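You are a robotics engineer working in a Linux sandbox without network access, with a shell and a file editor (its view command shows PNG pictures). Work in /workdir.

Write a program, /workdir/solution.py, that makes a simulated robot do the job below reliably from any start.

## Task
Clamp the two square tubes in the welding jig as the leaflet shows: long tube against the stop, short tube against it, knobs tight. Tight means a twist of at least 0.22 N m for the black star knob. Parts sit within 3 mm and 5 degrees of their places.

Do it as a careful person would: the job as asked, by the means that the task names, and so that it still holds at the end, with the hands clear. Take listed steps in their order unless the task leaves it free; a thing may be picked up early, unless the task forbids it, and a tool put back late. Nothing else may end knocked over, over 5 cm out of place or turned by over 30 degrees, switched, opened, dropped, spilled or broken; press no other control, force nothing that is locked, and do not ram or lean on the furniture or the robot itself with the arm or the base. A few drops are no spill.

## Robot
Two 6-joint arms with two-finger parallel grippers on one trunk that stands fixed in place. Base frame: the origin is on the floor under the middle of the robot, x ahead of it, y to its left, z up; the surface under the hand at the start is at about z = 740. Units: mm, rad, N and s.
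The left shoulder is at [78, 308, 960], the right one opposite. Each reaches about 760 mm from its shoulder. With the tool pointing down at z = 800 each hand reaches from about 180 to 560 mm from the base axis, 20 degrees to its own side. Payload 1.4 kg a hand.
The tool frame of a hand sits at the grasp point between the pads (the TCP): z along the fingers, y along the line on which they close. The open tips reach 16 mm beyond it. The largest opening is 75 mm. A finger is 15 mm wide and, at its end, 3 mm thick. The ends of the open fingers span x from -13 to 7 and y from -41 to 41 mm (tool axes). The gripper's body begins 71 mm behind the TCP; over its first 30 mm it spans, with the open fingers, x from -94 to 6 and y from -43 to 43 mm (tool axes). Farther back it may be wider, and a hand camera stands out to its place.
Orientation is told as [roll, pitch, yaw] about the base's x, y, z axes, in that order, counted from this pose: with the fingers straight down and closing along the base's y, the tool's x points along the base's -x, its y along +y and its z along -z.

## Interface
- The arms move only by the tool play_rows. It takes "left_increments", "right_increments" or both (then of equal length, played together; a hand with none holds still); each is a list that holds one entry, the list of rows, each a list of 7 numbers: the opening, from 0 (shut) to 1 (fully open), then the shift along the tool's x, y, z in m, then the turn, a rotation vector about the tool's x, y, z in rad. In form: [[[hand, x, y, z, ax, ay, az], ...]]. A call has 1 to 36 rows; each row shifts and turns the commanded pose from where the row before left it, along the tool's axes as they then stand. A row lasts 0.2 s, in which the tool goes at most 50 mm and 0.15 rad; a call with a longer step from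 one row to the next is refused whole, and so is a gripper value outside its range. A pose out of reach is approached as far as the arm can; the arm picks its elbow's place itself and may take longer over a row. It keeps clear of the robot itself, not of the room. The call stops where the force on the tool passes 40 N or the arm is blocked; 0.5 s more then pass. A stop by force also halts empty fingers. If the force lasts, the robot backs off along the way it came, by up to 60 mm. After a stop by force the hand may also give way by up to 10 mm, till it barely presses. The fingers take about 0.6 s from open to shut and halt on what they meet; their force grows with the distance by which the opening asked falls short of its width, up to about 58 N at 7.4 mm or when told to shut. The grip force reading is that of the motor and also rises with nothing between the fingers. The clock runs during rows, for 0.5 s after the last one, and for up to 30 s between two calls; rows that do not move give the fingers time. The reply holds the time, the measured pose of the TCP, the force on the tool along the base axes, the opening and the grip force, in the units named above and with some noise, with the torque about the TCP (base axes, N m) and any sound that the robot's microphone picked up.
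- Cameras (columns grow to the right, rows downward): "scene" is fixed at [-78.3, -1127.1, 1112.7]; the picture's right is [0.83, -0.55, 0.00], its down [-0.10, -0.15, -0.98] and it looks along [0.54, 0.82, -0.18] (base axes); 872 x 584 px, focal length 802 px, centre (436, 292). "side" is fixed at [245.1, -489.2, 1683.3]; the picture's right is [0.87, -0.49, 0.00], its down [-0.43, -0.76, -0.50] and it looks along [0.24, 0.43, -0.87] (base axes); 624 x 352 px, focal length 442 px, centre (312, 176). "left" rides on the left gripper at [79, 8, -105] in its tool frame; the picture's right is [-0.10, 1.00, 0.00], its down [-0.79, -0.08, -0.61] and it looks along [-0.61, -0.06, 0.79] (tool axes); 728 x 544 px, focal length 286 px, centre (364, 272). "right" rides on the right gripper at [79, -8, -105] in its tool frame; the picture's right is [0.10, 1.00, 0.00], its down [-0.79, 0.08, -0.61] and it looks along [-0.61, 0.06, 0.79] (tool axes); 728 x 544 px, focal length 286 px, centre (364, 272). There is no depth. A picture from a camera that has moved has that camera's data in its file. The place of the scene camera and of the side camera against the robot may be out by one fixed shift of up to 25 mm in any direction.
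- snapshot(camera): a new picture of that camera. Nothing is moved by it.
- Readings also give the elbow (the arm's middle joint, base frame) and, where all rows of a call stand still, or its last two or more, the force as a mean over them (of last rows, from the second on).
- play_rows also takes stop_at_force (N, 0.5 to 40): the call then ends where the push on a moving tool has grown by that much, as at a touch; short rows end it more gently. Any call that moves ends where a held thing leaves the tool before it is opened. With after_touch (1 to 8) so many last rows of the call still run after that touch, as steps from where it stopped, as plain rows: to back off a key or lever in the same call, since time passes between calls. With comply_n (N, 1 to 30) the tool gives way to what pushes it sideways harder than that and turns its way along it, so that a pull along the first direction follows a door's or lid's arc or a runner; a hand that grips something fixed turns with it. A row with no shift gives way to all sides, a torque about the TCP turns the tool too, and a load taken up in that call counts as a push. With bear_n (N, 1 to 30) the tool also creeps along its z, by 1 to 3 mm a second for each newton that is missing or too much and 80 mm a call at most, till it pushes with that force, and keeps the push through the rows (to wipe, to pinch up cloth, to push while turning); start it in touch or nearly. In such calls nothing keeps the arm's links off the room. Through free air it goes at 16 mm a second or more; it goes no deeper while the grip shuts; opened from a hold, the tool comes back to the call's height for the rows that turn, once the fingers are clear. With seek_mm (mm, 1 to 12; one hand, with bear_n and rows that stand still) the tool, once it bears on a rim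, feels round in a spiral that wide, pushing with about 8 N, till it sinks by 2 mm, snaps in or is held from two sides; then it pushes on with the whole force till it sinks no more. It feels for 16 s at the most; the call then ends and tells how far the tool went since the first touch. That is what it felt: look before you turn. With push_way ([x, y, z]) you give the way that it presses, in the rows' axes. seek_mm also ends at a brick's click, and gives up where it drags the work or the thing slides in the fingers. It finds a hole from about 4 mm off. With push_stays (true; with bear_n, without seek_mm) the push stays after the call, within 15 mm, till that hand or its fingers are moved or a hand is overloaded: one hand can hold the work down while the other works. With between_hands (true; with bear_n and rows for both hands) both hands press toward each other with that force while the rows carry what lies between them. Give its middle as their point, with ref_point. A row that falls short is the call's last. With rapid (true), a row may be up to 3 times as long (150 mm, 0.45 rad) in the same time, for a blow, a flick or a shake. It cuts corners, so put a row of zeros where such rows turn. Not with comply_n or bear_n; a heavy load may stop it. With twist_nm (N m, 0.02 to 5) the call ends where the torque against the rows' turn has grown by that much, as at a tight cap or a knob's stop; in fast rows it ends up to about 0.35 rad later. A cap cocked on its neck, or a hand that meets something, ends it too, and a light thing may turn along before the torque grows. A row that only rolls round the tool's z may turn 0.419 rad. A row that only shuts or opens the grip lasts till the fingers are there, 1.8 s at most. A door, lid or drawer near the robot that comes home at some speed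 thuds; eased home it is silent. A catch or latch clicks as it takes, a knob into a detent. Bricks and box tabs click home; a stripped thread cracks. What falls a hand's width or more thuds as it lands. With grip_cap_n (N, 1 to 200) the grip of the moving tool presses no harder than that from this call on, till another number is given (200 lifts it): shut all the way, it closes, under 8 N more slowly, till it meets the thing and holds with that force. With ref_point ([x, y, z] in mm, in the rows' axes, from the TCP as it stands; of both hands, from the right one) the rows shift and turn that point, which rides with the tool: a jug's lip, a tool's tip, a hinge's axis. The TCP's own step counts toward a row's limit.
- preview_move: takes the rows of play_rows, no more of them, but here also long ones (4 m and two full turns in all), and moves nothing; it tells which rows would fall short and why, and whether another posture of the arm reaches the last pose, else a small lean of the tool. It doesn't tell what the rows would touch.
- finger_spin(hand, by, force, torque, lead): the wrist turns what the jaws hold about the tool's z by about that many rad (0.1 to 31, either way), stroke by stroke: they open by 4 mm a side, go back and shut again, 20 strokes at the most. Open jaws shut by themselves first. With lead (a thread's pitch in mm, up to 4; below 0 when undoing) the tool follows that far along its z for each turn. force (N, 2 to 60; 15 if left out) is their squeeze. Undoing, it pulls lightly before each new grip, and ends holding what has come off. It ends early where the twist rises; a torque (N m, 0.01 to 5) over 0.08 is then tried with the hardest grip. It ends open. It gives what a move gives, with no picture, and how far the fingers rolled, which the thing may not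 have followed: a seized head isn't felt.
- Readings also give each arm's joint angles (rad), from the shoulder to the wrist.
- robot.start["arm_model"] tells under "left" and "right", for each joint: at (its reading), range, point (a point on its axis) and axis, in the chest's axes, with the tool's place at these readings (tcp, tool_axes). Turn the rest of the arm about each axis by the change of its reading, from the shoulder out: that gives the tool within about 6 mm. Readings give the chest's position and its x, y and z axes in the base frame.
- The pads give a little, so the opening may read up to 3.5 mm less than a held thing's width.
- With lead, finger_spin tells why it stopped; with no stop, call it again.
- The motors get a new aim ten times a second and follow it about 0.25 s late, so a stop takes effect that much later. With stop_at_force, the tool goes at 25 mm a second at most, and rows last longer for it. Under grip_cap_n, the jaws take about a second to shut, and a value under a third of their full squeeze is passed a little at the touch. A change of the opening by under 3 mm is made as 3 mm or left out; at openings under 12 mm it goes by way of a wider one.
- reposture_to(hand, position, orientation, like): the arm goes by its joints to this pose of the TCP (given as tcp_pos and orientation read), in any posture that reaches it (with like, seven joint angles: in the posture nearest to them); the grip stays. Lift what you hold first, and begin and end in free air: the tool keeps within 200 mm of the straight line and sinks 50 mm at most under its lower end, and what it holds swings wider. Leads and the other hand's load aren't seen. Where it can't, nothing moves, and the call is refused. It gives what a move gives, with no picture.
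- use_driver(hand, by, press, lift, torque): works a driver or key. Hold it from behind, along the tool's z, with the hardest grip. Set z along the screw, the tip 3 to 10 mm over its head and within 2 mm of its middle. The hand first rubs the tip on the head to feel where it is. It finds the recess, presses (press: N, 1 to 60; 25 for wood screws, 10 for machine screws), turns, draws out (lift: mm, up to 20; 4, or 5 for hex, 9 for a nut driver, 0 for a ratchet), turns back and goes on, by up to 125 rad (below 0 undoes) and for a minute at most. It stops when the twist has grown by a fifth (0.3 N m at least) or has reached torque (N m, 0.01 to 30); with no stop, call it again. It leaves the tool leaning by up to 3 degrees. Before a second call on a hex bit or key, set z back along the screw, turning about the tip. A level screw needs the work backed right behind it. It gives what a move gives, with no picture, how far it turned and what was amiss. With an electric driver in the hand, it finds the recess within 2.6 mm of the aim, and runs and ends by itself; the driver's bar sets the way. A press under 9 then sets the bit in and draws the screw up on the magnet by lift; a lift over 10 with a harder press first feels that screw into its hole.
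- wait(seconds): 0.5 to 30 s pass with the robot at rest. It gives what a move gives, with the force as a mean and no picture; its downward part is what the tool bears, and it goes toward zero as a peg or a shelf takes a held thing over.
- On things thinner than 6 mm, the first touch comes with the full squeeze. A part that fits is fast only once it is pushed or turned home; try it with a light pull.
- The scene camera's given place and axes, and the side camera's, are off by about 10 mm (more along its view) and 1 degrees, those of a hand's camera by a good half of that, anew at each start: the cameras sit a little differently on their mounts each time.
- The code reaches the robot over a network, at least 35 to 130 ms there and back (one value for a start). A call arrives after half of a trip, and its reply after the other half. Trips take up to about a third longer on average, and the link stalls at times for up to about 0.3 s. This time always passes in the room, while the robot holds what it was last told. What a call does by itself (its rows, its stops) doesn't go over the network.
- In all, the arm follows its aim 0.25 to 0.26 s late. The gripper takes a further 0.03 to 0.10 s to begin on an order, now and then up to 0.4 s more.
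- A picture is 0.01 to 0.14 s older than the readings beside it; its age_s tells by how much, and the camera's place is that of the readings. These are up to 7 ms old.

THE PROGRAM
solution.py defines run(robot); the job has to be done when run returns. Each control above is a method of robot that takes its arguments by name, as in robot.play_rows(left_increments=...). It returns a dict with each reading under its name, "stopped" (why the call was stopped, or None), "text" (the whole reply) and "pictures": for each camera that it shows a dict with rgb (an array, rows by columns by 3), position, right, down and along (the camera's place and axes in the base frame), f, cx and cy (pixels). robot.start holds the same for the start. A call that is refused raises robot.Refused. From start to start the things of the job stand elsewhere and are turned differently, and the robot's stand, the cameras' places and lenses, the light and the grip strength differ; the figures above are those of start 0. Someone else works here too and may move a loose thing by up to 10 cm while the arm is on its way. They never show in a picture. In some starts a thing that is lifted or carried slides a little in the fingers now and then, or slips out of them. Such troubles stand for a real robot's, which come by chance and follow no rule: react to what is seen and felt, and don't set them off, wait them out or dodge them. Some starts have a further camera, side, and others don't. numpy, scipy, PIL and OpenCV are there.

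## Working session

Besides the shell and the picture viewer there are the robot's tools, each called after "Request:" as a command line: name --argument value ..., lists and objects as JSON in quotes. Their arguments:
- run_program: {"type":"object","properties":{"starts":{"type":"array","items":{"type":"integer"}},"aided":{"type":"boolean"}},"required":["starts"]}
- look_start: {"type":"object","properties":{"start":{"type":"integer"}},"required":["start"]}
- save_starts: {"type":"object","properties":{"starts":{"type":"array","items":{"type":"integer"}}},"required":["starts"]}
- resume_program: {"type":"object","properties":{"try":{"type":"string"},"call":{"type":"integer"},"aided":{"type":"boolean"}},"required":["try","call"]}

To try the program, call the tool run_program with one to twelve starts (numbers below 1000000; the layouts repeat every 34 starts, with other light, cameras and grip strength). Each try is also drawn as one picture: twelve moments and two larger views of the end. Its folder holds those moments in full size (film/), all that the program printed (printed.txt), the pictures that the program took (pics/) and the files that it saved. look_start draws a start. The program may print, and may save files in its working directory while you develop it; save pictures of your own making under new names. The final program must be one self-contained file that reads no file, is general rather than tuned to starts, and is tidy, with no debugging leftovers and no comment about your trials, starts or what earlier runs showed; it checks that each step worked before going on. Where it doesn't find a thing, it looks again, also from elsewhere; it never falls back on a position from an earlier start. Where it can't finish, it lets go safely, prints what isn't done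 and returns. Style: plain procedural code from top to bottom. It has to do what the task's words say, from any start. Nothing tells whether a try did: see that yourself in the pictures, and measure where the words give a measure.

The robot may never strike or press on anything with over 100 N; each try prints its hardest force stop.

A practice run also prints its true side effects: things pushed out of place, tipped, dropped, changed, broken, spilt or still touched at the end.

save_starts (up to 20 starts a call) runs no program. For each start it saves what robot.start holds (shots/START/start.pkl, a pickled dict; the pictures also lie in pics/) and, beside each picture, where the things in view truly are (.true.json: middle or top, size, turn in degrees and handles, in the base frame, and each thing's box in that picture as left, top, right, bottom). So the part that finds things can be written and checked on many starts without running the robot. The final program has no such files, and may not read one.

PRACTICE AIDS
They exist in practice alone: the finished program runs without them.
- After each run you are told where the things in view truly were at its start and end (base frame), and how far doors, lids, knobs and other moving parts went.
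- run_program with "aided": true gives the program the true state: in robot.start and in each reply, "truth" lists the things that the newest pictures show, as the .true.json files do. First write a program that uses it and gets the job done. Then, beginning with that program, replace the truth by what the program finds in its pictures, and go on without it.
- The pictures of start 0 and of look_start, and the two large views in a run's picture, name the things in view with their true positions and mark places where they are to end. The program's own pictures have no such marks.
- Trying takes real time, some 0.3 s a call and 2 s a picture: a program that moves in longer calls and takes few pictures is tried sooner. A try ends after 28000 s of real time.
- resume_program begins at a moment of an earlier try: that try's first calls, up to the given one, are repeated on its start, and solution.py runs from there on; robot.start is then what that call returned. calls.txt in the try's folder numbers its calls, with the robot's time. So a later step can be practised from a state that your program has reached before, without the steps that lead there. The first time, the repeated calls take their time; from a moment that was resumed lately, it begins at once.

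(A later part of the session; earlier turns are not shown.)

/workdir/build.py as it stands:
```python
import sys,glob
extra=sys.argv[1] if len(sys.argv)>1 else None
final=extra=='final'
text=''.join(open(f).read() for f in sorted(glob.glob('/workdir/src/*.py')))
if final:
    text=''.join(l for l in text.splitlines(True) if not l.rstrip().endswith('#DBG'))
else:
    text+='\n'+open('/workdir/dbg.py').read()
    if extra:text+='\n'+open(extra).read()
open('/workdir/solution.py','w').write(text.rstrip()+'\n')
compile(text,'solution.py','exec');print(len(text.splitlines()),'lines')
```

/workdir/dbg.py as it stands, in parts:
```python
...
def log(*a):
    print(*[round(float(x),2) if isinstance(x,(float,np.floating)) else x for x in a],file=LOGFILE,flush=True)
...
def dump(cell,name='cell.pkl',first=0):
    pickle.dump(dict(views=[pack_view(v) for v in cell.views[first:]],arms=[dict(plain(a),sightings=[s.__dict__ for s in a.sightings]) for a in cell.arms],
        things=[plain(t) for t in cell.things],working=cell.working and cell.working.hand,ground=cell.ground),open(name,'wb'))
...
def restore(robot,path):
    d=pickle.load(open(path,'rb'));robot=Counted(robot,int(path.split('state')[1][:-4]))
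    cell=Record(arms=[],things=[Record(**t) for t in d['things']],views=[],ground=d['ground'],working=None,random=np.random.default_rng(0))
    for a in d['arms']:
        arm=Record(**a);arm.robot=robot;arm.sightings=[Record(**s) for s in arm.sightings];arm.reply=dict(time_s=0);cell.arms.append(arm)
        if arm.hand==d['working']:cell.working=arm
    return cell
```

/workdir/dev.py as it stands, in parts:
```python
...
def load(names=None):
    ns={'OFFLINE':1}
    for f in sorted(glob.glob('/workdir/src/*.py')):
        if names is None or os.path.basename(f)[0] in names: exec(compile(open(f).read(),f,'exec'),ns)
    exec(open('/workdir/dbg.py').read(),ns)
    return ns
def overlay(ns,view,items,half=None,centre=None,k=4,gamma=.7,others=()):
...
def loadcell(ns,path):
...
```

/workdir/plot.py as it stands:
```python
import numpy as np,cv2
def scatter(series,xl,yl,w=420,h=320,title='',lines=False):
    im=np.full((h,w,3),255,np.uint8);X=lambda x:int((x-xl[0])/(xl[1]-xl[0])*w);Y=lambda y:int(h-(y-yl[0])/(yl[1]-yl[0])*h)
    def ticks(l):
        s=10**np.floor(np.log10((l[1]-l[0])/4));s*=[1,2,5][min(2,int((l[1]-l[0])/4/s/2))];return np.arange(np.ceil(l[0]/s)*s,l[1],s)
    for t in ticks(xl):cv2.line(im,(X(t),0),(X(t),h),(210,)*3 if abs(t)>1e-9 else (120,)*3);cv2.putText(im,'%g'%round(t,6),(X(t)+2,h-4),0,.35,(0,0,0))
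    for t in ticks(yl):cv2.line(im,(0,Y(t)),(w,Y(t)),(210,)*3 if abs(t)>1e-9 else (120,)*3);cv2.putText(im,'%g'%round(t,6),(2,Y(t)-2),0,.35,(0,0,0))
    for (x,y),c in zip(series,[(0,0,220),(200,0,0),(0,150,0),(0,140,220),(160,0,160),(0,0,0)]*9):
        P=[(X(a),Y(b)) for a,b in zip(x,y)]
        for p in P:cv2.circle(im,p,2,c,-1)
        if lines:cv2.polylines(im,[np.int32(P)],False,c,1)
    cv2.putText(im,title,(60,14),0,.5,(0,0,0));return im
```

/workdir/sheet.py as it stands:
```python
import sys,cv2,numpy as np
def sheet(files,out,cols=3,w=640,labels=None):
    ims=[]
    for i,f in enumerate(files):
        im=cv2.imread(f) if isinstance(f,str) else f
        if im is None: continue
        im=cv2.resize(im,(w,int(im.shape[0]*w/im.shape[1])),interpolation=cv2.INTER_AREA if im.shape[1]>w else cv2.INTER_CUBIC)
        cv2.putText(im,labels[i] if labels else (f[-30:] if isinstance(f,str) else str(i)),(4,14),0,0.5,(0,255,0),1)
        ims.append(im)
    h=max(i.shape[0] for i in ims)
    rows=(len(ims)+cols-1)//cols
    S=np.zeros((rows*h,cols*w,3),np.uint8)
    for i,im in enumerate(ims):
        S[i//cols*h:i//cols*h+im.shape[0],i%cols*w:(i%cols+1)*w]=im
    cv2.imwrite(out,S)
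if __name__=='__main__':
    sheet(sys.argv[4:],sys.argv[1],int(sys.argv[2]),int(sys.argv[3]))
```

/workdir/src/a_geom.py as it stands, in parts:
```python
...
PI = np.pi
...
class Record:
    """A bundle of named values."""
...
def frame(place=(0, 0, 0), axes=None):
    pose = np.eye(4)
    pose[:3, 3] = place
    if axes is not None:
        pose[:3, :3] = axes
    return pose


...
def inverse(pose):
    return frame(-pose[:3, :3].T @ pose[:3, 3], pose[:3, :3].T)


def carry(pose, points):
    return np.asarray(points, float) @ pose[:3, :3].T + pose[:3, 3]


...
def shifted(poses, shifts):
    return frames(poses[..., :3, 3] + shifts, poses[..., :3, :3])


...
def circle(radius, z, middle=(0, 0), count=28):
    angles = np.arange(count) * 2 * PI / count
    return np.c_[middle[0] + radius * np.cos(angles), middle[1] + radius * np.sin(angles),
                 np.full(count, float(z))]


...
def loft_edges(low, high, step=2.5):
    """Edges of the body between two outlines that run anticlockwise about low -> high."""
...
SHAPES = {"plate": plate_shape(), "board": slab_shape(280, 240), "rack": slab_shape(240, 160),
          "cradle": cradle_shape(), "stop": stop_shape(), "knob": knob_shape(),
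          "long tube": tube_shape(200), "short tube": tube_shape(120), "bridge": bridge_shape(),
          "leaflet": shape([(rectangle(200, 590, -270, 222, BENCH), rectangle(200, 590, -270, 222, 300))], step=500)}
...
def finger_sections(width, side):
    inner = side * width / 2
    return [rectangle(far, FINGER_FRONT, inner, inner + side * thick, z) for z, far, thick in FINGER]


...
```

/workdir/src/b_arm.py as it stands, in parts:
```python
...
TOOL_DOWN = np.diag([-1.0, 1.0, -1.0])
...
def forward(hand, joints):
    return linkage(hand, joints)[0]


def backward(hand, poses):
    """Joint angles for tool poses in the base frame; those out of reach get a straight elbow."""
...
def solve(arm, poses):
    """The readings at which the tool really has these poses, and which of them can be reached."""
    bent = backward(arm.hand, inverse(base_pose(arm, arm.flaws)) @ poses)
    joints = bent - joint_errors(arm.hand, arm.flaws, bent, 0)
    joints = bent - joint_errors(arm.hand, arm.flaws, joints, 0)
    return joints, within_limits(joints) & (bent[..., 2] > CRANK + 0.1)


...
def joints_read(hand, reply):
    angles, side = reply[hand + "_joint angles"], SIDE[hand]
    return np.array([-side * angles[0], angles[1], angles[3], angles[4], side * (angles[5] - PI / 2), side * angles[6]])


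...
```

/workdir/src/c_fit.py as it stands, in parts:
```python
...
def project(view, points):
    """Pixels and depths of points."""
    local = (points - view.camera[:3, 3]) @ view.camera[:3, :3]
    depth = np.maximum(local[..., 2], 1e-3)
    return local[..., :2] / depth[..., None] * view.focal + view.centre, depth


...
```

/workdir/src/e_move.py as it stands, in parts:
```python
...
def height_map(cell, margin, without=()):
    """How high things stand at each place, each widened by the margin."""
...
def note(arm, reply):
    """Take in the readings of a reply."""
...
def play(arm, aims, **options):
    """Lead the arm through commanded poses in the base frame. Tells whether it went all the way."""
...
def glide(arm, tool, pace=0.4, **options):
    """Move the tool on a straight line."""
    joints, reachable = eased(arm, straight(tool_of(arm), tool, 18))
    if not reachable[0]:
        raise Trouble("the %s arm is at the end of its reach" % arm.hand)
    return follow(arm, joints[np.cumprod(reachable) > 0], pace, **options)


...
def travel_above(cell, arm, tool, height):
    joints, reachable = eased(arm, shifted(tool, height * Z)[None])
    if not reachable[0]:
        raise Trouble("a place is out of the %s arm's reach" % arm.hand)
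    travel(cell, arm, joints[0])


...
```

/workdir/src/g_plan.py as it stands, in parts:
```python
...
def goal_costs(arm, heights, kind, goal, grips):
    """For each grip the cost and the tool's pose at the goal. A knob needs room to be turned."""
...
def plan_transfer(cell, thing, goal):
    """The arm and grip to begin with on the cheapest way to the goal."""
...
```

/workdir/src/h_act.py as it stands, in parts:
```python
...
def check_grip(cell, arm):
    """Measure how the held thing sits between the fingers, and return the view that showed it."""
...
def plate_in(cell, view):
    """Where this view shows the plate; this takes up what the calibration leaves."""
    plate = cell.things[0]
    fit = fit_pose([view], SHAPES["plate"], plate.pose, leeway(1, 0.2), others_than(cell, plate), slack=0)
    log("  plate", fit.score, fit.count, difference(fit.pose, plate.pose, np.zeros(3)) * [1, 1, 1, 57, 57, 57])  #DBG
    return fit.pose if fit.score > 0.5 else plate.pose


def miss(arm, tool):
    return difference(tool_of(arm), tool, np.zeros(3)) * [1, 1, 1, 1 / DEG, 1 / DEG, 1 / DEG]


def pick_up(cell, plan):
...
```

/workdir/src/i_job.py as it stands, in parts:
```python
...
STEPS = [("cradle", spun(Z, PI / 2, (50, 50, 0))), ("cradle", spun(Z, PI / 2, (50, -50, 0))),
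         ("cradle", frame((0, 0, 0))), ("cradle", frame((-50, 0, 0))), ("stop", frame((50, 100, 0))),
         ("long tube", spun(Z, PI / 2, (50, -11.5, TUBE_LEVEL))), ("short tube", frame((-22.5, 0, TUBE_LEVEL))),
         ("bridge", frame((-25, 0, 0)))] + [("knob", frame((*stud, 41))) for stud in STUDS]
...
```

View /workdir/v/a.png

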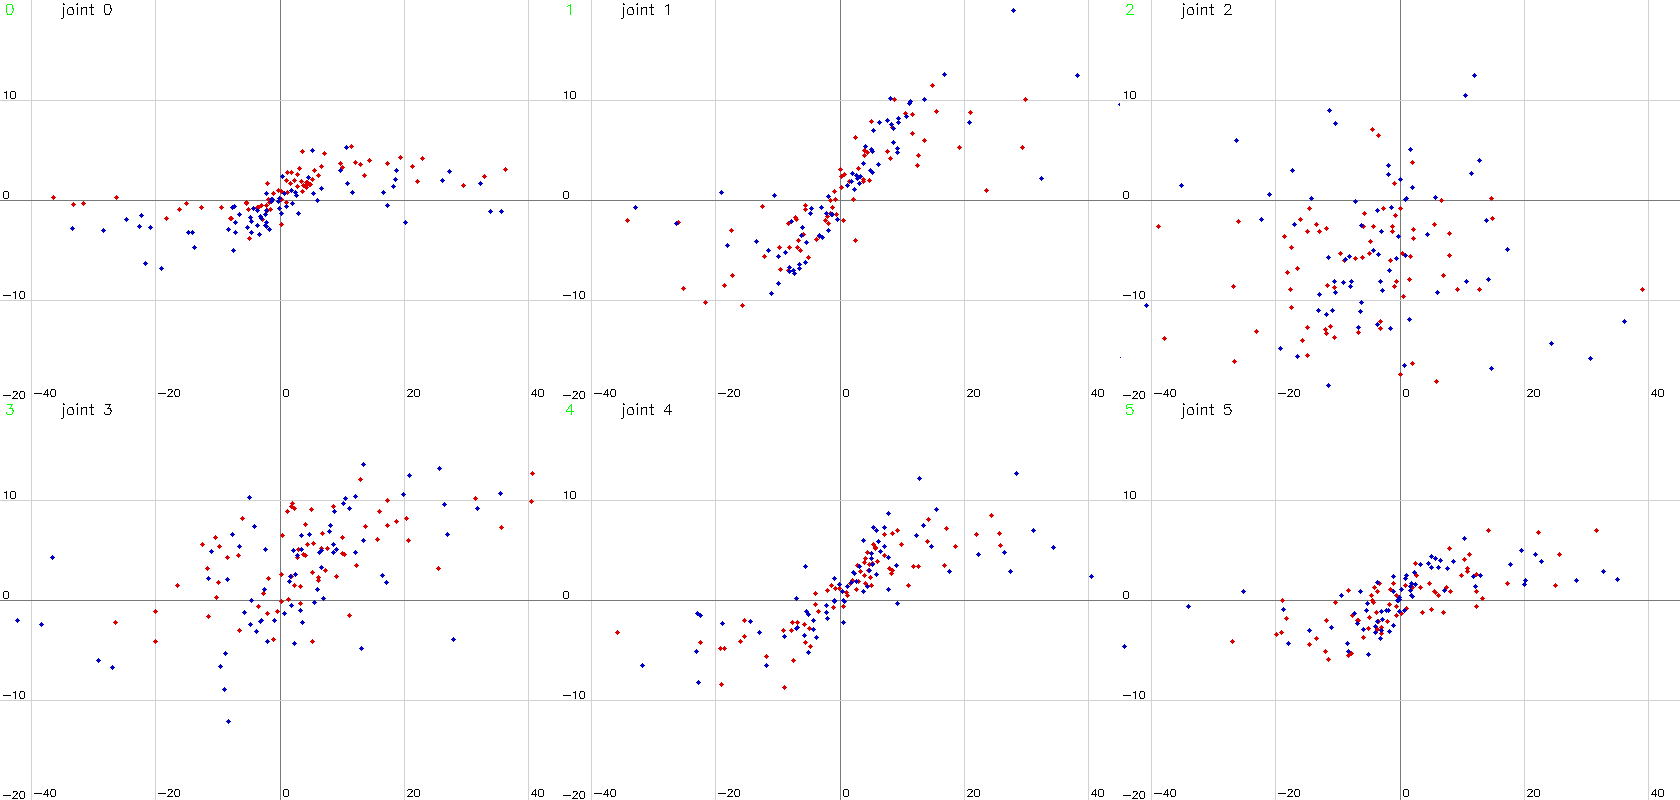

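```bash
cd /workdir && cat > x4.py <<'EOF'
def seen_at(cell,arm):
    global log
    keep=log;log=lambda *a:None
    view=check_grip(cell,arm);P=inverse(plate_in(cell,view))@view.tool@arm.grip;log=keep
    return P
def run(robot):
    cell=restore(robot,'/workdir/runs/010_start22/state118.pkl');arm=cell.arms[0];note(arm,robot.start)
    kind,goal=STEPS[4];thing=[t for t in cell.things if t.kind==kind][0]
    plan=plan_transfer(cell,thing,goal);pick_up(cell,plan)
    heights = height_map(cell, 4, [thing])
    grips = Record(tools=inverse(arm.grip)[None], widths=np.array([arm.held_width]), drawbacks=np.zeros(1))
    (cost,), (tool,) = goal_costs(arm, heights, thing.kind, plan.goal, grips)
    target = tool @ arm.grip
    travel_above(cell, arm, tool, 38);view = check_grip(cell, arm);tool = plate_in(cell, view) @ target @ inverse(arm.grip)
    rng=np.random.default_rng(0)
    for k in range(36):
        mode=k//12;a=rng.uniform(0,7);off=np.array([np.cos(a),np.sin(a),0])*(rng.uniform(0,3) if mode==0 else rng.uniform(2.5,4))
        T=shifted(tool,off)
        glide(arm,shifted(T,32*Z));glide(arm,shifted(T,19*Z),.2);m0=miss(arm,tool)
        glide(arm,shifted(T,12*Z),.1,free=False);m1=miss(arm,tool);f1=arm.force
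        P=seen_at(cell,arm);tip=carry(P,-16*Z)-goal[:3,3];t0=arm.reply['time_s']
        if mode==0:glide(arm,shifted(T,3*Z),.1,free=False)
        if mode==1:
            th=np.arange(1,61)*PI/5;r=7*np.minimum(np.minimum(th/(6*PI)+.3,1),(th[-1]-th)/(2*PI))
            J=solve(arm,shifted(T,np.c_[r*np.cos(th),r*np.sin(th),11+0*r]))[0]
            play(arm,list(forward(arm.hand,J)));arm.sense=arm.sense*0
            glide(arm,shifted(T,3*Z),.1,free=False)
        if mode==2:
            if k%2:continue
            play(arm,[arm.aim]*3,bear_n=10,seek_mm=10,push_way=(-tool[2,:3]).tolist());arm.aim,arm.aim_known=forward(arm.hand,arm.joints),False
        m2=miss(arm,tool)
        log(mode,'off',off[:2],'air',m0[:3],'touch',m1[:3],f1[2],'tip',tip,'end',m2[:3],arm.force[2],'dt',arm.reply['time_s']-t0)
        glide(arm,shifted(tool,25*Z),.2,free=False)
EOF
python3 build.py x4.py
```

```text
1499 lines
```

Request:
resume_program --try "010_start22" --call 118

```text
start 22: the program ran to its end; ended at 714 s after 238 calls; force stops 0; side effects: jig stop is still touched; picture: runs/013_start22/film.png
truly, at the start (base frame, mm): fixture plate middle [440.0, 180.0, 781.0], turned -90.0 degrees; blue tube cradle middle [356.0, 586.0, 760.0], turned 26.0 degrees; blue tube cradle middle [580.0, 521.0, 760.0], turned -15.0 degrees; blue tube cradle middle [420.0, 480.0, 762.0], turned -90.0 degrees; blue tube cradle middle [420.0, 400.0, 762.0], turned -90.0 degrees; orange end stop middle [500.0, 440.0, 767.0], turned -90.0 degrees; long square tube middle [520.0, -115.0, 770.0], turned -90.0 degrees; short square tube middle [455.0, -115.0, 770.0], turned -90.0 degrees; red clamp bridge middle [390.0, -115.0, 778.0], turned -90.0 degrees; black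 star knob middle [226.0, -44.0, 754.0], turned 150.0 degrees; black star knob middle [300.0, -232.0, 772.0], turned -2.0 degrees; locator rack middle [420.0, 440.0, 749.0], turned -90.0 degrees; tube board middle [410.0, -115.0, 749.0], turned -90.0 degrees
truly, at the end (base frame, mm): fixture plate middle [440.0, 180.0, 781.0], turned -90.0 degrees; blue tube cradle middle [399.0, 579.0, 751.0], turned 19.0 degrees; blue tube cradle middle [580.0, 521.0, 760.0], turned -15.0 degrees; blue tube cradle middle [420.0, 480.0, 762.0], turned -90.0 degrees; blue tube cradle middle [420.0, 400.0, 762.0], turned -90.0 degrees; orange end stop middle [491.0, 278.0, 796.0], turned -115.0 degrees; long square tube middle [520.0, -115.0, 770.0], turned -90.0 degrees; short square tube middle [455.0, -115.0, 770.0], turned -90.0 degrees; red clamp bridge middle [390.0, -115.0, 778.0], turned -90.0 degrees; black star knob middle [226.0, -44.0, 754.0], turned 150.0 degrees; black star knob middle [300.0, -232.0, 772.0], turned -2.0 degrees; locator rack middle [420.0, 440.0, 749.0], turned -90.0 degrees; leaflet middle [826.0, 203.0, 873.0], turned -89.0 degrees; tube board middle [410.0, -115.0, 749.0], turned -90.0 degrees
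```

```bash
cd /workdir && cat runs/013_start22/log.txt
```

```text
  refit stop 0.87 56 [-0.01  2.23 -0.3  -0.06  0.58  0.03]
  at grip [-3.76 -0.91 -1.13 -0.08  0.4  -0.05] [-0.4 -0.6  0.4]
  closed [-3.88 -1.12 -1.41 -0.23  0.57 -0.05] 22.1 [-0.6 -0.2  0.6] 50.3
  in hand 0.87 60 [-4.64 -0.08  0.59  0.16  0.06 -0.05] width 22.1
  in hand 0.89 60 [-0.79  0.08  0.96  0.21  0.57 -0.07] width 22.1
  plate 0.9 270 [ 0.75  0.06  0.04 -0.06 -0.01  0.07]
0 off [-0.2  -0.78] air [-3.42 -0.18 17.76] touch [ 3.94 -1.24 15.93] -1.0 tip [ 4.69 -1.1  -0.1 ] end [ 3.33 -0.48 12.04] 4.2 dt 1.9
0 off [0.05 0.01] air [-1.46  1.18 19.42] touch [-2.22  0.34 13.29] -0.3 tip [-1.57  0.56 -2.92] end [-2.07  0.84 12.58] 5.1 dt 1.5
0 off [ 2.27 -1.52] air [ 1.35 -0.48 17.81] touch [ 1.76 -0.9  11.42] -0.7 tip [ 0.8  -0.05 -4.16] end [ 1.06 -0.16  2.22] -0.7 dt 1.5
0 off [-0.98 -1.96] air [-0.48 -1.99 18.68] touch [-0.93 -1.01 12.57] -0.3 tip [-0.67 -0.67 -2.74] end [ 0.54 -0.94  3.66] -1.6 dt 1.5
0 off [-2.21 -1.73] air [-0.78 -0.97 19.63] touch [-2.17 -1.41 13.11] 0.3 tip [-1.47 -0.88 -2.24] end [-2.25 -1.67 12.61] 4.6 dt 1.4
0 off [ 0.01 -0.  ] air [-1.16  0.12 18.02] touch [-1.89  0.46 13.28] 1.7 tip [-1.41  0.33 -2.61] end [-2.04 -0.14 12.64] 4.7 dt 1.4
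0 off [ 0.1  -0.03] air [-0.95  0.4  18.11] touch [-1.75 -0.05 12.87] 0.0 tip [-1.02  0.53 -2.83] end [-1.5   0.26 12.46] 6.1 dt 1.5
0 off [ 0.2  -0.49] air [-1.11  0.04 18.64] touch [-1.44 -0.38 13.01] 0.7 tip [-0.46  0.12 -2.95] end [-1.51 -0.09 12.21] 3.6 dt 1.7
0 off [ 1.58 -0.39] air [-0.36 -0.03 16.7 ] touch [ 4.5  -0.66 13.02] -1.6 tip [ 5.07 -0.45 -2.85] end [ 4.48 -0.41 11.94] 3.7 dt 1.9
0 off [-0.64  1.1 ] air [ 0.25  0.51 19.07] touch [-0.17  0.92 11.95] -0.8 tip [ 0.14  0.5  -3.58] end [0.44 0.51 4.65] -1.9 dt 1.5
0 off [0.37 0.07] air [ 2.2   0.24 20.4 ] touch [ 0.25 -0.39 11.99] -1.5 tip [ 0.15 -0.08 -3.86] end [0.89 0.49 3.67] -1.2 dt 1.7
0 off [-0.03 -1.94] air [-1.56 -1.41 17.91] touch [-0.56 -0.91 12.67] -0.4 tip [-0.37 -0.05 -3.14] end [ 0.45 -1.28  3.67] -0.6 dt 1.5
1 off [-1.21 -2.83] air [-1.08 -2.7  19.59] touch [-1.42 -2.66 13.2 ] 1.1 tip [-0.7  -2.24 -2.35] end [ 1.7  -2.48 11.58] 3.7 dt 14.8
1 off [3.04 2.55] air [ 2.05  2.13 17.31] touch [ 3.17  2.61 12.77] -0.1 tip [ 3.74  2.52 -2.53] end [ 4.21  2.67 11.97] 4.1 dt 14.8
1 off [ 0.3  -3.46] air [-1.94 -3.04 18.73] touch [-0.27 -3.47 12.67] -0.2 tip [ 1.09 -3.26 -2.43] end [ 2.02 -2.9  11.79] 5.6 dt 14.8
1 off [ 0.33 -3.07] air [-1.16 -3.01 18.8 ] touch [-2.09 -1.71 12.56] 0.7 tip [-0.46 -1.63 -2.44] end [ 0.54 -1.56 10.56] 3.7 dt 14.9
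1 off [2.1 2.9] air [-0.44  2.71 17.32] touch [ 5.54  3.44 14.1 ] -1.2 tip [ 8.35  3.45 -0.72] end [ 3.11  3.67 11.11] 4.1 dt 14.8
1 off [-2.55 -1.51] air [-2.98 -0.75 19.68] touch [-2.75 -1.27 12.82] -0.3 tip [-0.73 -1.08 -1.67] end [-1.61 -1.08  2.4 ] -1.4 dt 14.8
1 off [-3.71 -0.98] air [-3.49 -0.5  18.86] touch [-3.76 -1.02 12.73] -0.6 tip [-1.14  0.14 -1.67] end [-2.56 -0.78  4.57] -1.5 dt 14.8
1 off [2.94 0.77] air [ 0.45  0.29 17.71] touch [ 6.09  0.56 13.39] -1.8 tip [10.15  1.47 -0.33] end [4.64 0.65 9.71] 3.6 dt 14.9
1 off [-1.95 -2.26] air [-1.85 -2.41 19.16] touch [-2.4  -1.88 11.93] -1.0 tip [ 1.52 -1.82 -1.58] end [-0.79 -0.91  8.85] 3.9 dt 14.9
1 off [-1.58 -2.56] air [-1.56 -2.32 18.79] touch [-1.46 -2.93 11.9 ] -1.4 tip [ 3.69 -2.22 -1.27] end [ 0.68 -1.97  8.85] 2.2 dt 14.8
1 off [-3.53  1.49] air [-3.23  1.46 20.67] touch [-4.59  1.05 10.86] -2.3 tip [ 0.23  1.55 -2.34] end [-2.06  2.02  9.37] 4.6 dt 14.8
1 off [-0.07  3.43] air [-0.13  3.99 19.94] touch [-0.05  3.25 12.38] -0.7 tip [ 6.69  3.84 -0.46] end [1.68 2.07 8.71] 4.9 dt 14.8
2 off [3.12 2.08] air [ 2.1   2.11 18.92] touch [ 2.4  1.7 11.4] -1.4 tip [ 9.27  2.05 -0.79] end [0.96 2.66 6.84] 8.2 dt 17.7
2 off [ 2.56 -0.38] air [ 0.75  0.88 18.02] touch [ 0.97  0.87 10.64] -1.0 tip [ 7.57  1.45 -0.77] end [-0.44  2.71  7.21] 5.4 dt 17.7
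2 off [-3.69 -0.04] air [-7.18  0.2  17.48] touch [-1.78 -0.21 12.22] -1.2 tip [-1.93  0.44  2.27] end [-1.99  1.16  6.27] 8.2 dt 17.9
2 off [-2.66  0.85] air [-7.05  1.03 15.6 ] touch [-0.72  1.19 14.03] -1.2 tip [-4.73  1.02  5.94] end [0.26 3.49 6.3 ] 6.5 dt 17.9
2 off [-1.74  3.04] air [-3.92  3.51 15.31] touch [-2.97  4.54 10.95] -0.1 tip [-8.13  3.97  5.68] end [-2.86  3.29  5.23] 7.6 dt 17.4
2 off [-2.22  1.47] air [-5.74  2.45 16.52] touch [ 0.91  2.7  13.82] -1.3 tip [-7.15  1.69  9.55] end [0.93 4.19 6.56] 6.6 dt 17.8
```

```bash
cd /workdir && cat > t16.py <<'EOF'
import pickle,numpy as np
from plot import *;from sheet import sheet
D=pickle.load(open('runs/012_start22/steps.pkl','rb'));qa,q,n,before,a,b,c,F=[np.array(x) for x in zip(*D)]
ims=[];t=np.arange(70)
for s in(slice(0,70),slice(70,140)):
  for j in(1,2,3):
    m=q[s,j].mean()
    ims.append(scatter([(t,(q[s,j]-m)*1e3),(t,(b[s,j]-m)*1e3),(t+.4,(c[s,j]-m)*1e3)][:2],(0,70),(-45,45),900,330,'joint %d'%j,True))
sheet([ims[i] for i in(0,3,1,4,2,5)],'v/a.png',2,900)
EOF
python3 t16.py
```

```text
(no output)
```

View /workdir/v/a.png

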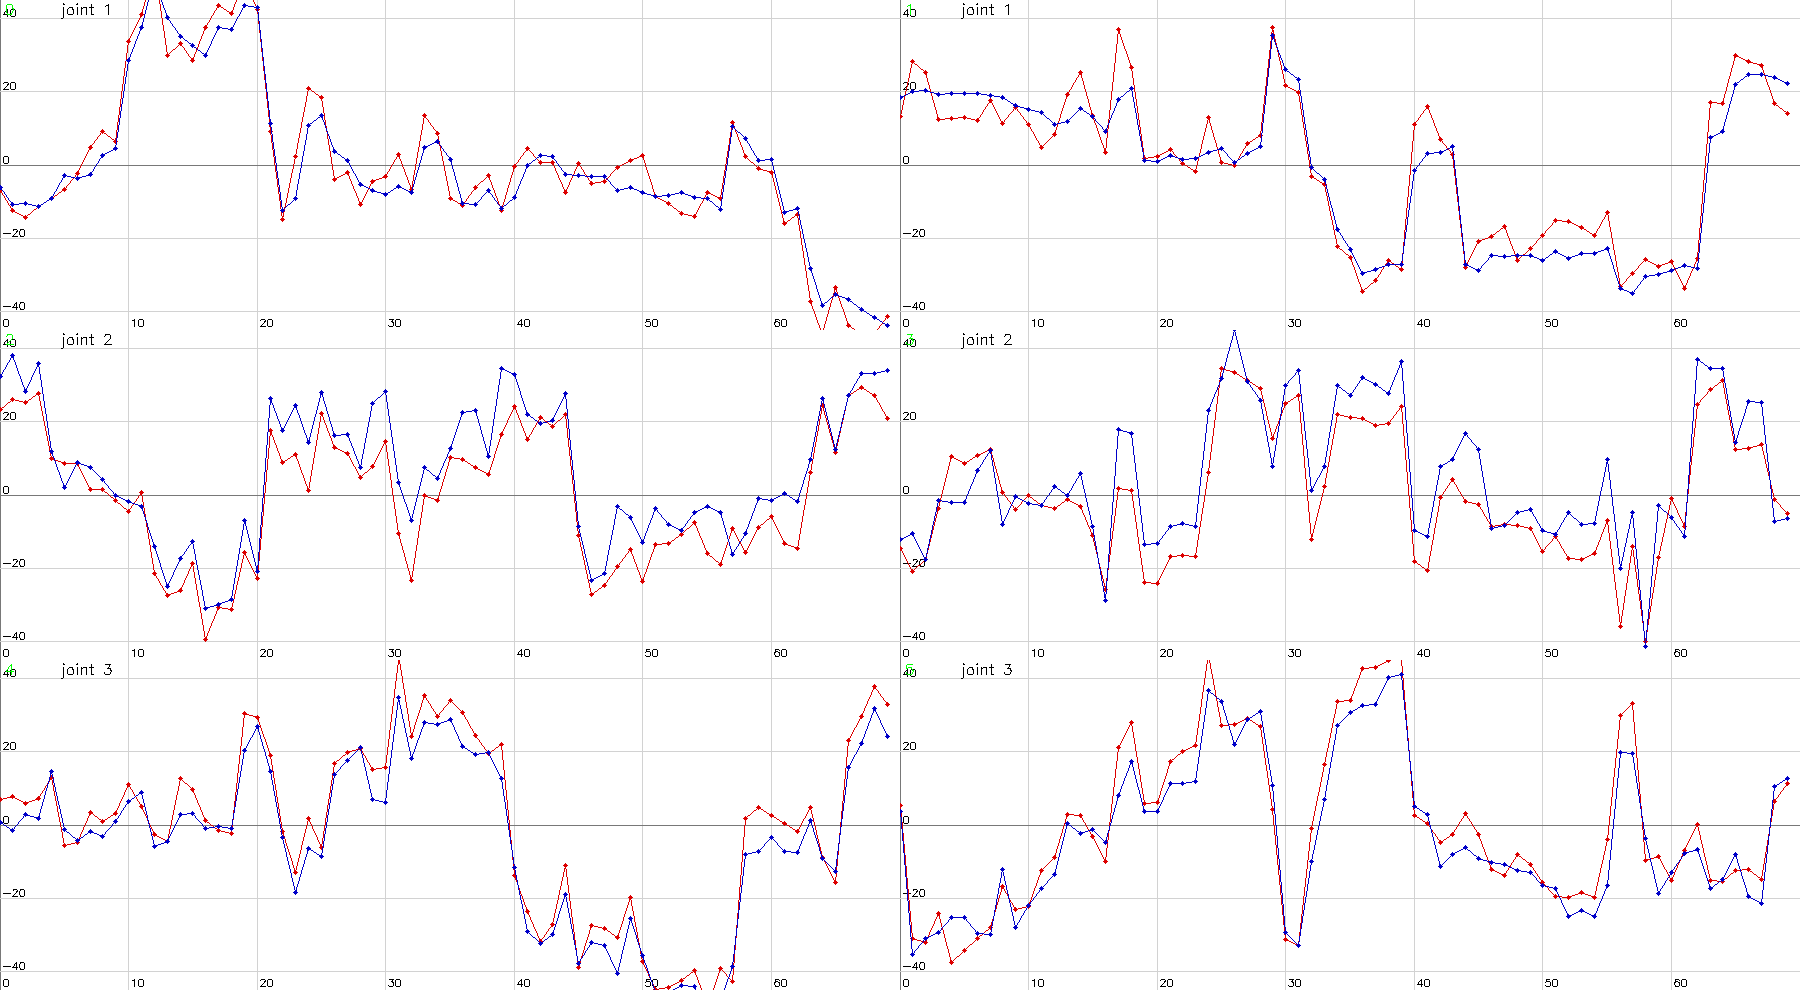

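```bash
cd /workdir && cat > t16.py <<'EOF'
import pickle,numpy as np
np.set_printoptions(suppress=True,precision=2,linewidth=200)
from plot import *;from sheet import sheet
D=pickle.load(open('runs/012_start22/steps.pkl','rb'));qa,q,n,before,a,b,c,F=[np.array(x) for x in zip(*D)]
r=(q-b)*1e3;st=(q-qa)*1e3;mv=(b-before)*1e3
print(np.corrcoef(r.T));print(np.corrcoef(r.T,np.tanh(st.T/2))[:6,6:]);print(r.mean(0),r.std(0))
ims=[]
for j in range(6):
    ims.append(scatter([(st[n==1,j],r[n==1,j]),(st[n==3,j],r[n==3,j])],(-30,30),(-20,20),560,400,'resid vs step joint %d'%j))
for j in (1,2,3):
    ims.append(scatter([(st[n==1,j],mv[n==1,j]),(st[n==3,j],mv[n==3,j])],(-20,20),(-30,30),560,400,'move vs step joint %d'%j))
sheet(ims,'v/a.png',3,560)
EOF
python3 t16.py
```

```text
[[ 1.   -0.08 -0.02 -0.02 -0.12 -0.03]
 [-0.08  1.   -0.4   0.12  0.04  0.1 ]
 [-0.02 -0.4   1.   -0.78 -0.01 -0.15]
 [-0.02  0.12 -0.78  1.    0.02  0.19]
 [-0.12  0.04 -0.01  0.02  1.    0.16]
 [-0.03  0.1  -0.15  0.19  0.16  1.  ]]
[[ 0.6  -0.04 -0.1  -0.06  0.11  0.08]
 [ 0.01  0.64 -0.02 -0.24 -0.    0.08]
 [-0.01 -0.05 -0.02 -0.06  0.   -0.06]
 [ 0.02 -0.09  0.18  0.41 -0.03  0.07]
 [ 0.11  0.05  0.08  0.05  0.68 -0.05]
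 [ 0.06  0.05  0.16  0.13 -0.02  0.68]]
[ 0.16  0.95 -5.88  3.49  1.44  0.16] [2.38 5.66 6.36 4.97 4.19 2.83]
```

View /workdir/v/a.png

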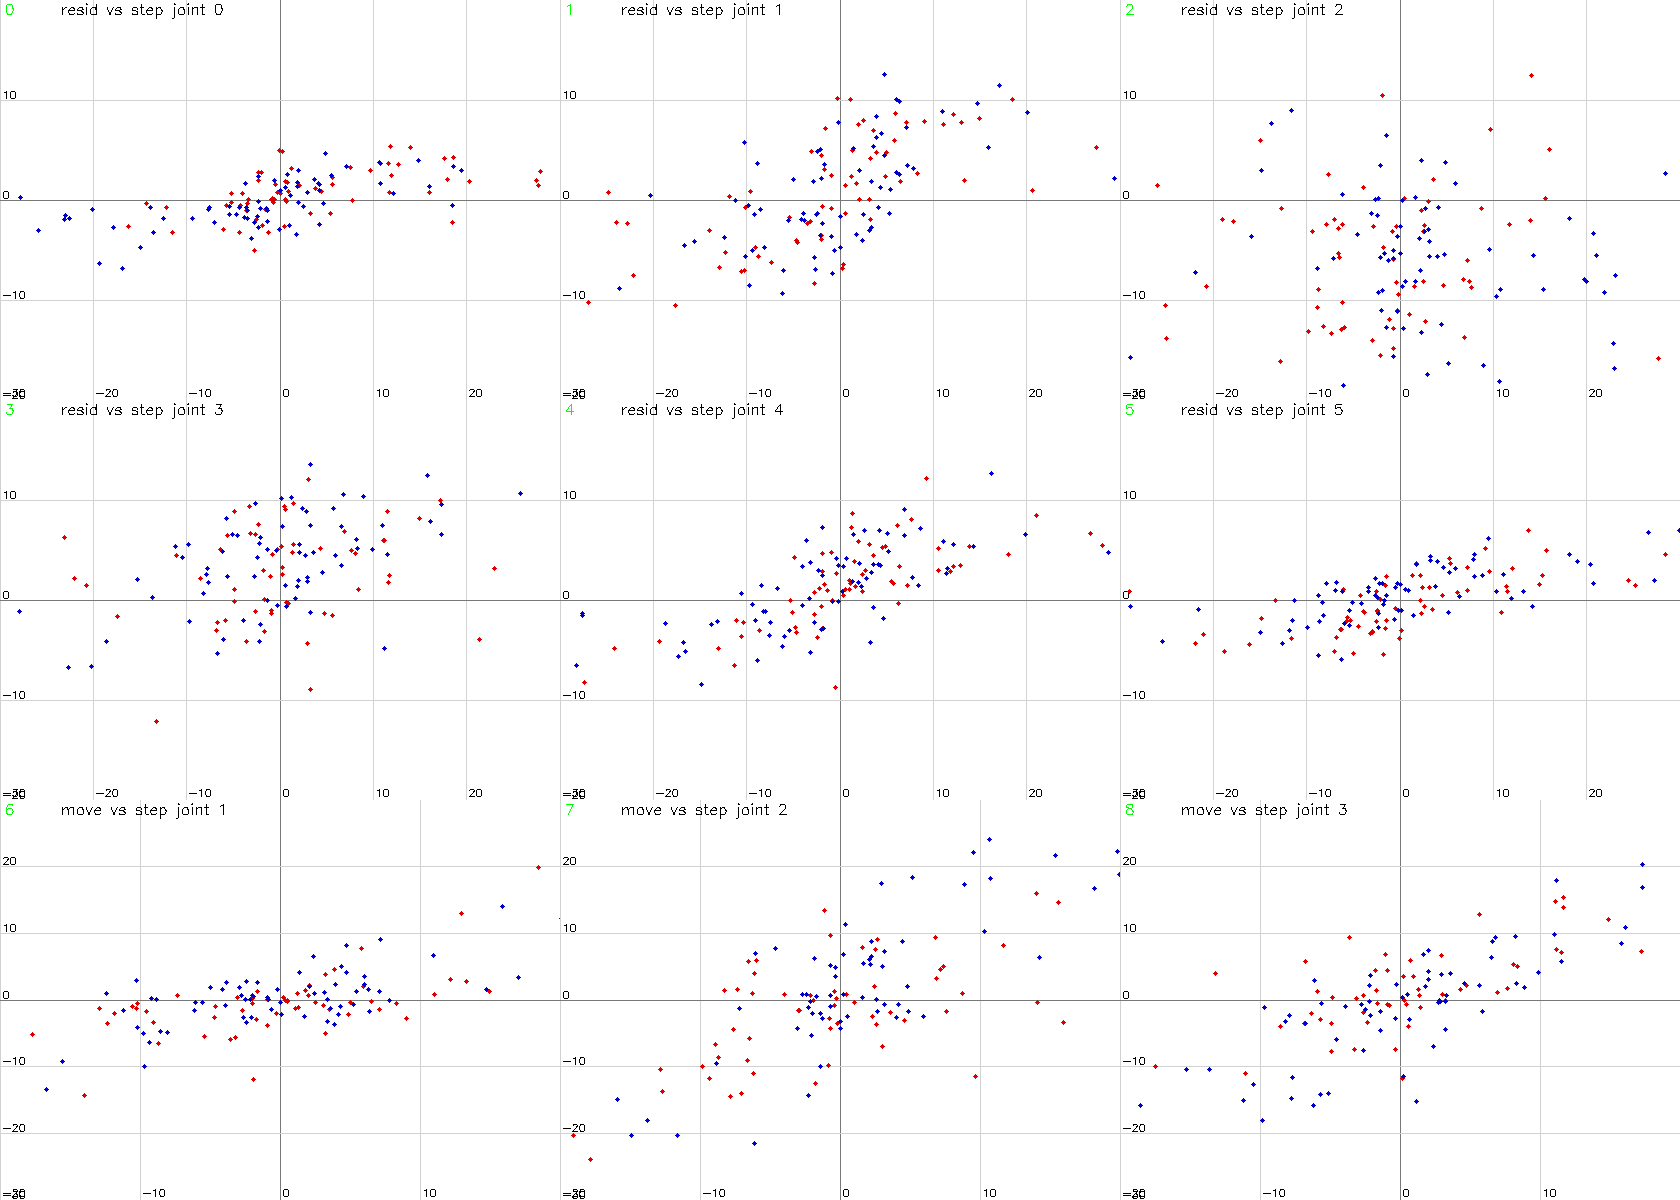

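```bash
cd /workdir && cat > x4.py <<'EOF'
def run(robot):
    cell=restore(robot,'/workdir/runs/010_start22/state118.pkl');arm=cell.arms[0];note(arm,robot.start)
    D=[];place=(480,250,850);P=frame(place,TOOL_DOWN)
    note(arm,robot.reposture_to(hand='left',position=list(place),orientation=[0,0,0]));arm.aim=P;q=backward('left',P)
    for j in (2,1,0):
        for sg in [0]*8+[1]*30+[-1]*30:
            q=q+sg*.0015*np.eye(6)[j];play(arm,[forward('left',q)])
            D.append((q,arm.joints,joints_read('left',arm.reply),arm.reply['left_tcp_pos'],arm.aim[:3,3],arm.force))
    pickle.dump(D,open('steps.pkl','wb'))
EOF
python3 build.py x4.py
cat > t16.py <<'EOF'
import pickle,numpy as np,sys
np.set_printoptions(suppress=True,precision=2,linewidth=200)
from plot import *;from sheet import sheet
D=pickle.load(open(sys.argv[1]+'/steps.pkl','rb'));q,b,raw,p,aim,F=[np.array(x) for x in zip(*D)];t=np.arange(len(q))
ims=[scatter([(t,(x[:,j]-q[0,j])*1e3) for x in(q,b,raw)],(0,len(q)),(-20,55),900,330,'joint %d'%j,True) for j in(0,1,2,3)]
ims+=[scatter([(t,(p-aim)[:,j]) for j in range(3)],(0,len(q)),(-6,6),900,330,'pos err',True),scatter([(t,F[:,j]) for j in range(3)],(0,len(q)),(-6,6),900,330,'force',True)]
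sheet(ims,'v/a.png',2,900)
EOF
```

```text
1475 lines
```

Request:
resume_program --try "010_start22" --call 118

```text
start 22: the program ran to its end; ended at 354 s after 205 calls; force stops 0; side effects: none; picture: runs/014_start22/film.png
truly, at the start (base frame, mm): fixture plate middle [440.0, 180.0, 781.0], turned -90.0 degrees; blue tube cradle middle [356.0, 586.0, 760.0], turned 26.0 degrees; blue tube cradle middle [580.0, 521.0, 760.0], turned -15.0 degrees; blue tube cradle middle [420.0, 480.0, 762.0], turned -90.0 degrees; blue tube cradle middle [420.0, 400.0, 762.0], turned -90.0 degrees; orange end stop middle [500.0, 440.0, 767.0], turned -90.0 degrees; long square tube middle [520.0, -115.0, 770.0], turned -90.0 degrees; short square tube middle [455.0, -115.0, 770.0], turned -90.0 degrees; red clamp bridge middle [390.0, -115.0, 778.0], turned -90.0 degrees; black star knob middle [226.0, -44.0, 754.0], turned 150.0 degrees; black star knob middle [300.0, -232.0, 772.0], turned -2.0 degrees; locator rack middle [420.0, 440.0, 749.0], turned -90.0 degrees; tube board middle [410.0, -115.0, 749.0], turned -90.0 degrees
truly, at the end (base frame, mm): fixture plate middle [440.0, 180.0, 781.0], turned -90.0 degrees; blue tube cradle middle [399.0, 579.0, 751.0], turned 19.0 degrees; blue tube cradle middle [580.0, 521.0, 760.0], turned -15.0 degrees; blue tube cradle middle [420.0, 480.0, 762.0], turned -90.0 degrees; blue tube cradle middle [420.0, 400.0, 762.0], turned -90.0 degrees; orange end stop middle [500.0, 440.0, 767.0], turned -90.0 degrees; long square tube middle [520.0, -115.0, 770.0], turned -90.0 degrees; short square tube middle [455.0, -115.0, 770.0], turned -90.0 degrees; red clamp bridge middle [390.0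, -115.0, 778.0], turned -90.0 degrees; black star knob middle [226.0, -44.0, 754.0], turned 150.0 degrees; black star knob middle [300.0, -232.0, 772.0], turned -2.0 degrees; locator rack middle [420.0, 440.0, 749.0], turned -90.0 degrees; leaflet middle [826.0, 203.0, 873.0], turned -89.0 degrees; tube board middle [410.0, -115.0, 749.0], turned -90.0 degrees
```

```bash
cd /workdir && python3 t16.py runs/014_start22
```

```text
(no output)
```

View /workdir/v/a.png

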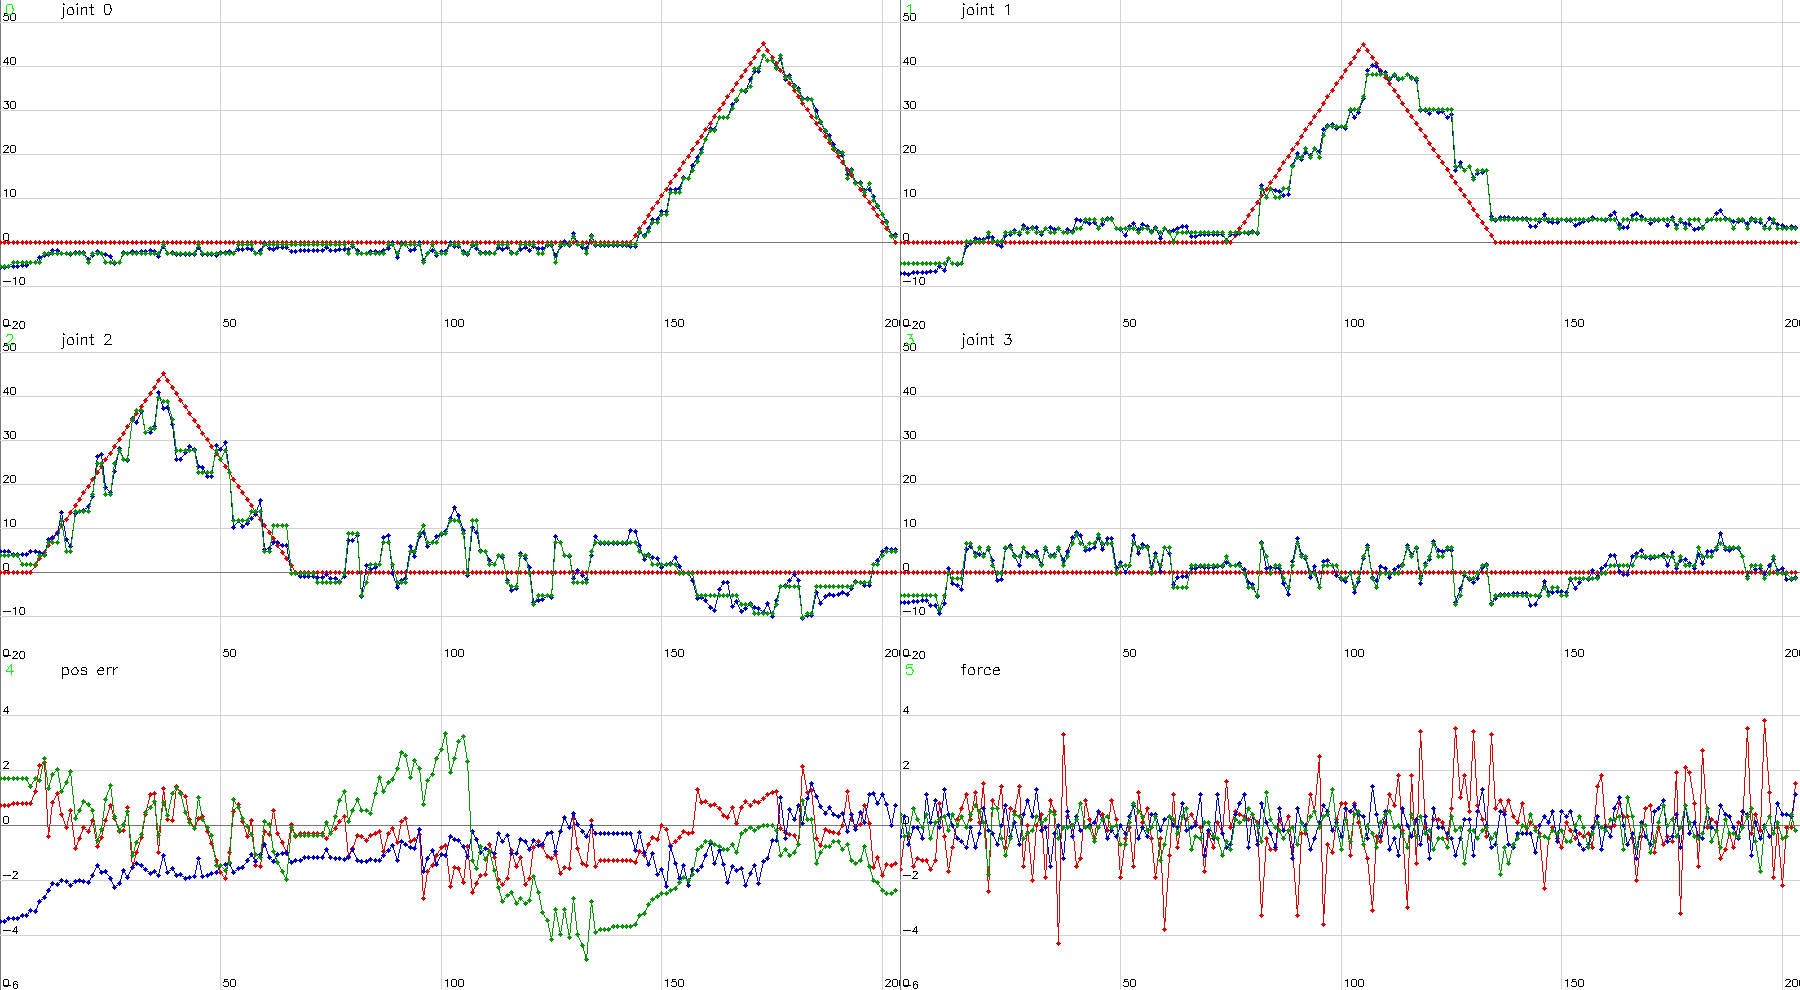

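```bash
cd /workdir && cat > t17.py <<'EOF'
from dev import *
from sheet import sheet
ns=load();globals().update(ns)
c=loadcell(ns,'runs/010_start22/cell.pkl');ims=[]
for v in c.views:
    if v.held:
        h=v.held[0];v.held=[];print(inverse(v.tool)@h.pose)
        ims.append(overlay(ns,v,[(SHAPES[h.kind],h.pose)],70,carry(h.pose,[0,0,10]),6,.5))
        m=Record(edges=np.vstack([loft_edges(a,b,2) for s in(-1,1) for a,b in zip(*[[x[::-s] for x in finger_sections(22.1,s)][k:] for k in(0,1)])]),solids=[])
        im=ims[-1];o=project(v,carry(h.pose,[0,0,10]))[0].round()-70
        for u in project(v,carry(v.tool,m.edges[:,:3]))[0]:cv2.circle(im,tuple(((u-o+.5)*6).astype(int).tolist()),1,(0,0,255),-1)
sheet(ims,'v/a.png',2,840)
EOF
python3 t17.py
```

```text
[[-0.   -0.99 -0.15 -2.58]
 [-1.    0.    0.   -0.16]
 [-0.    0.15 -0.99 29.22]
 [ 0.    0.    0.    1.  ]]
[[-0.   -0.99 -0.15 -3.1 ]
 [-1.    0.    0.   -0.19]
 [-0.    0.15 -0.99 30.17]
 [ 0.    0.    0.    1.  ]]
```

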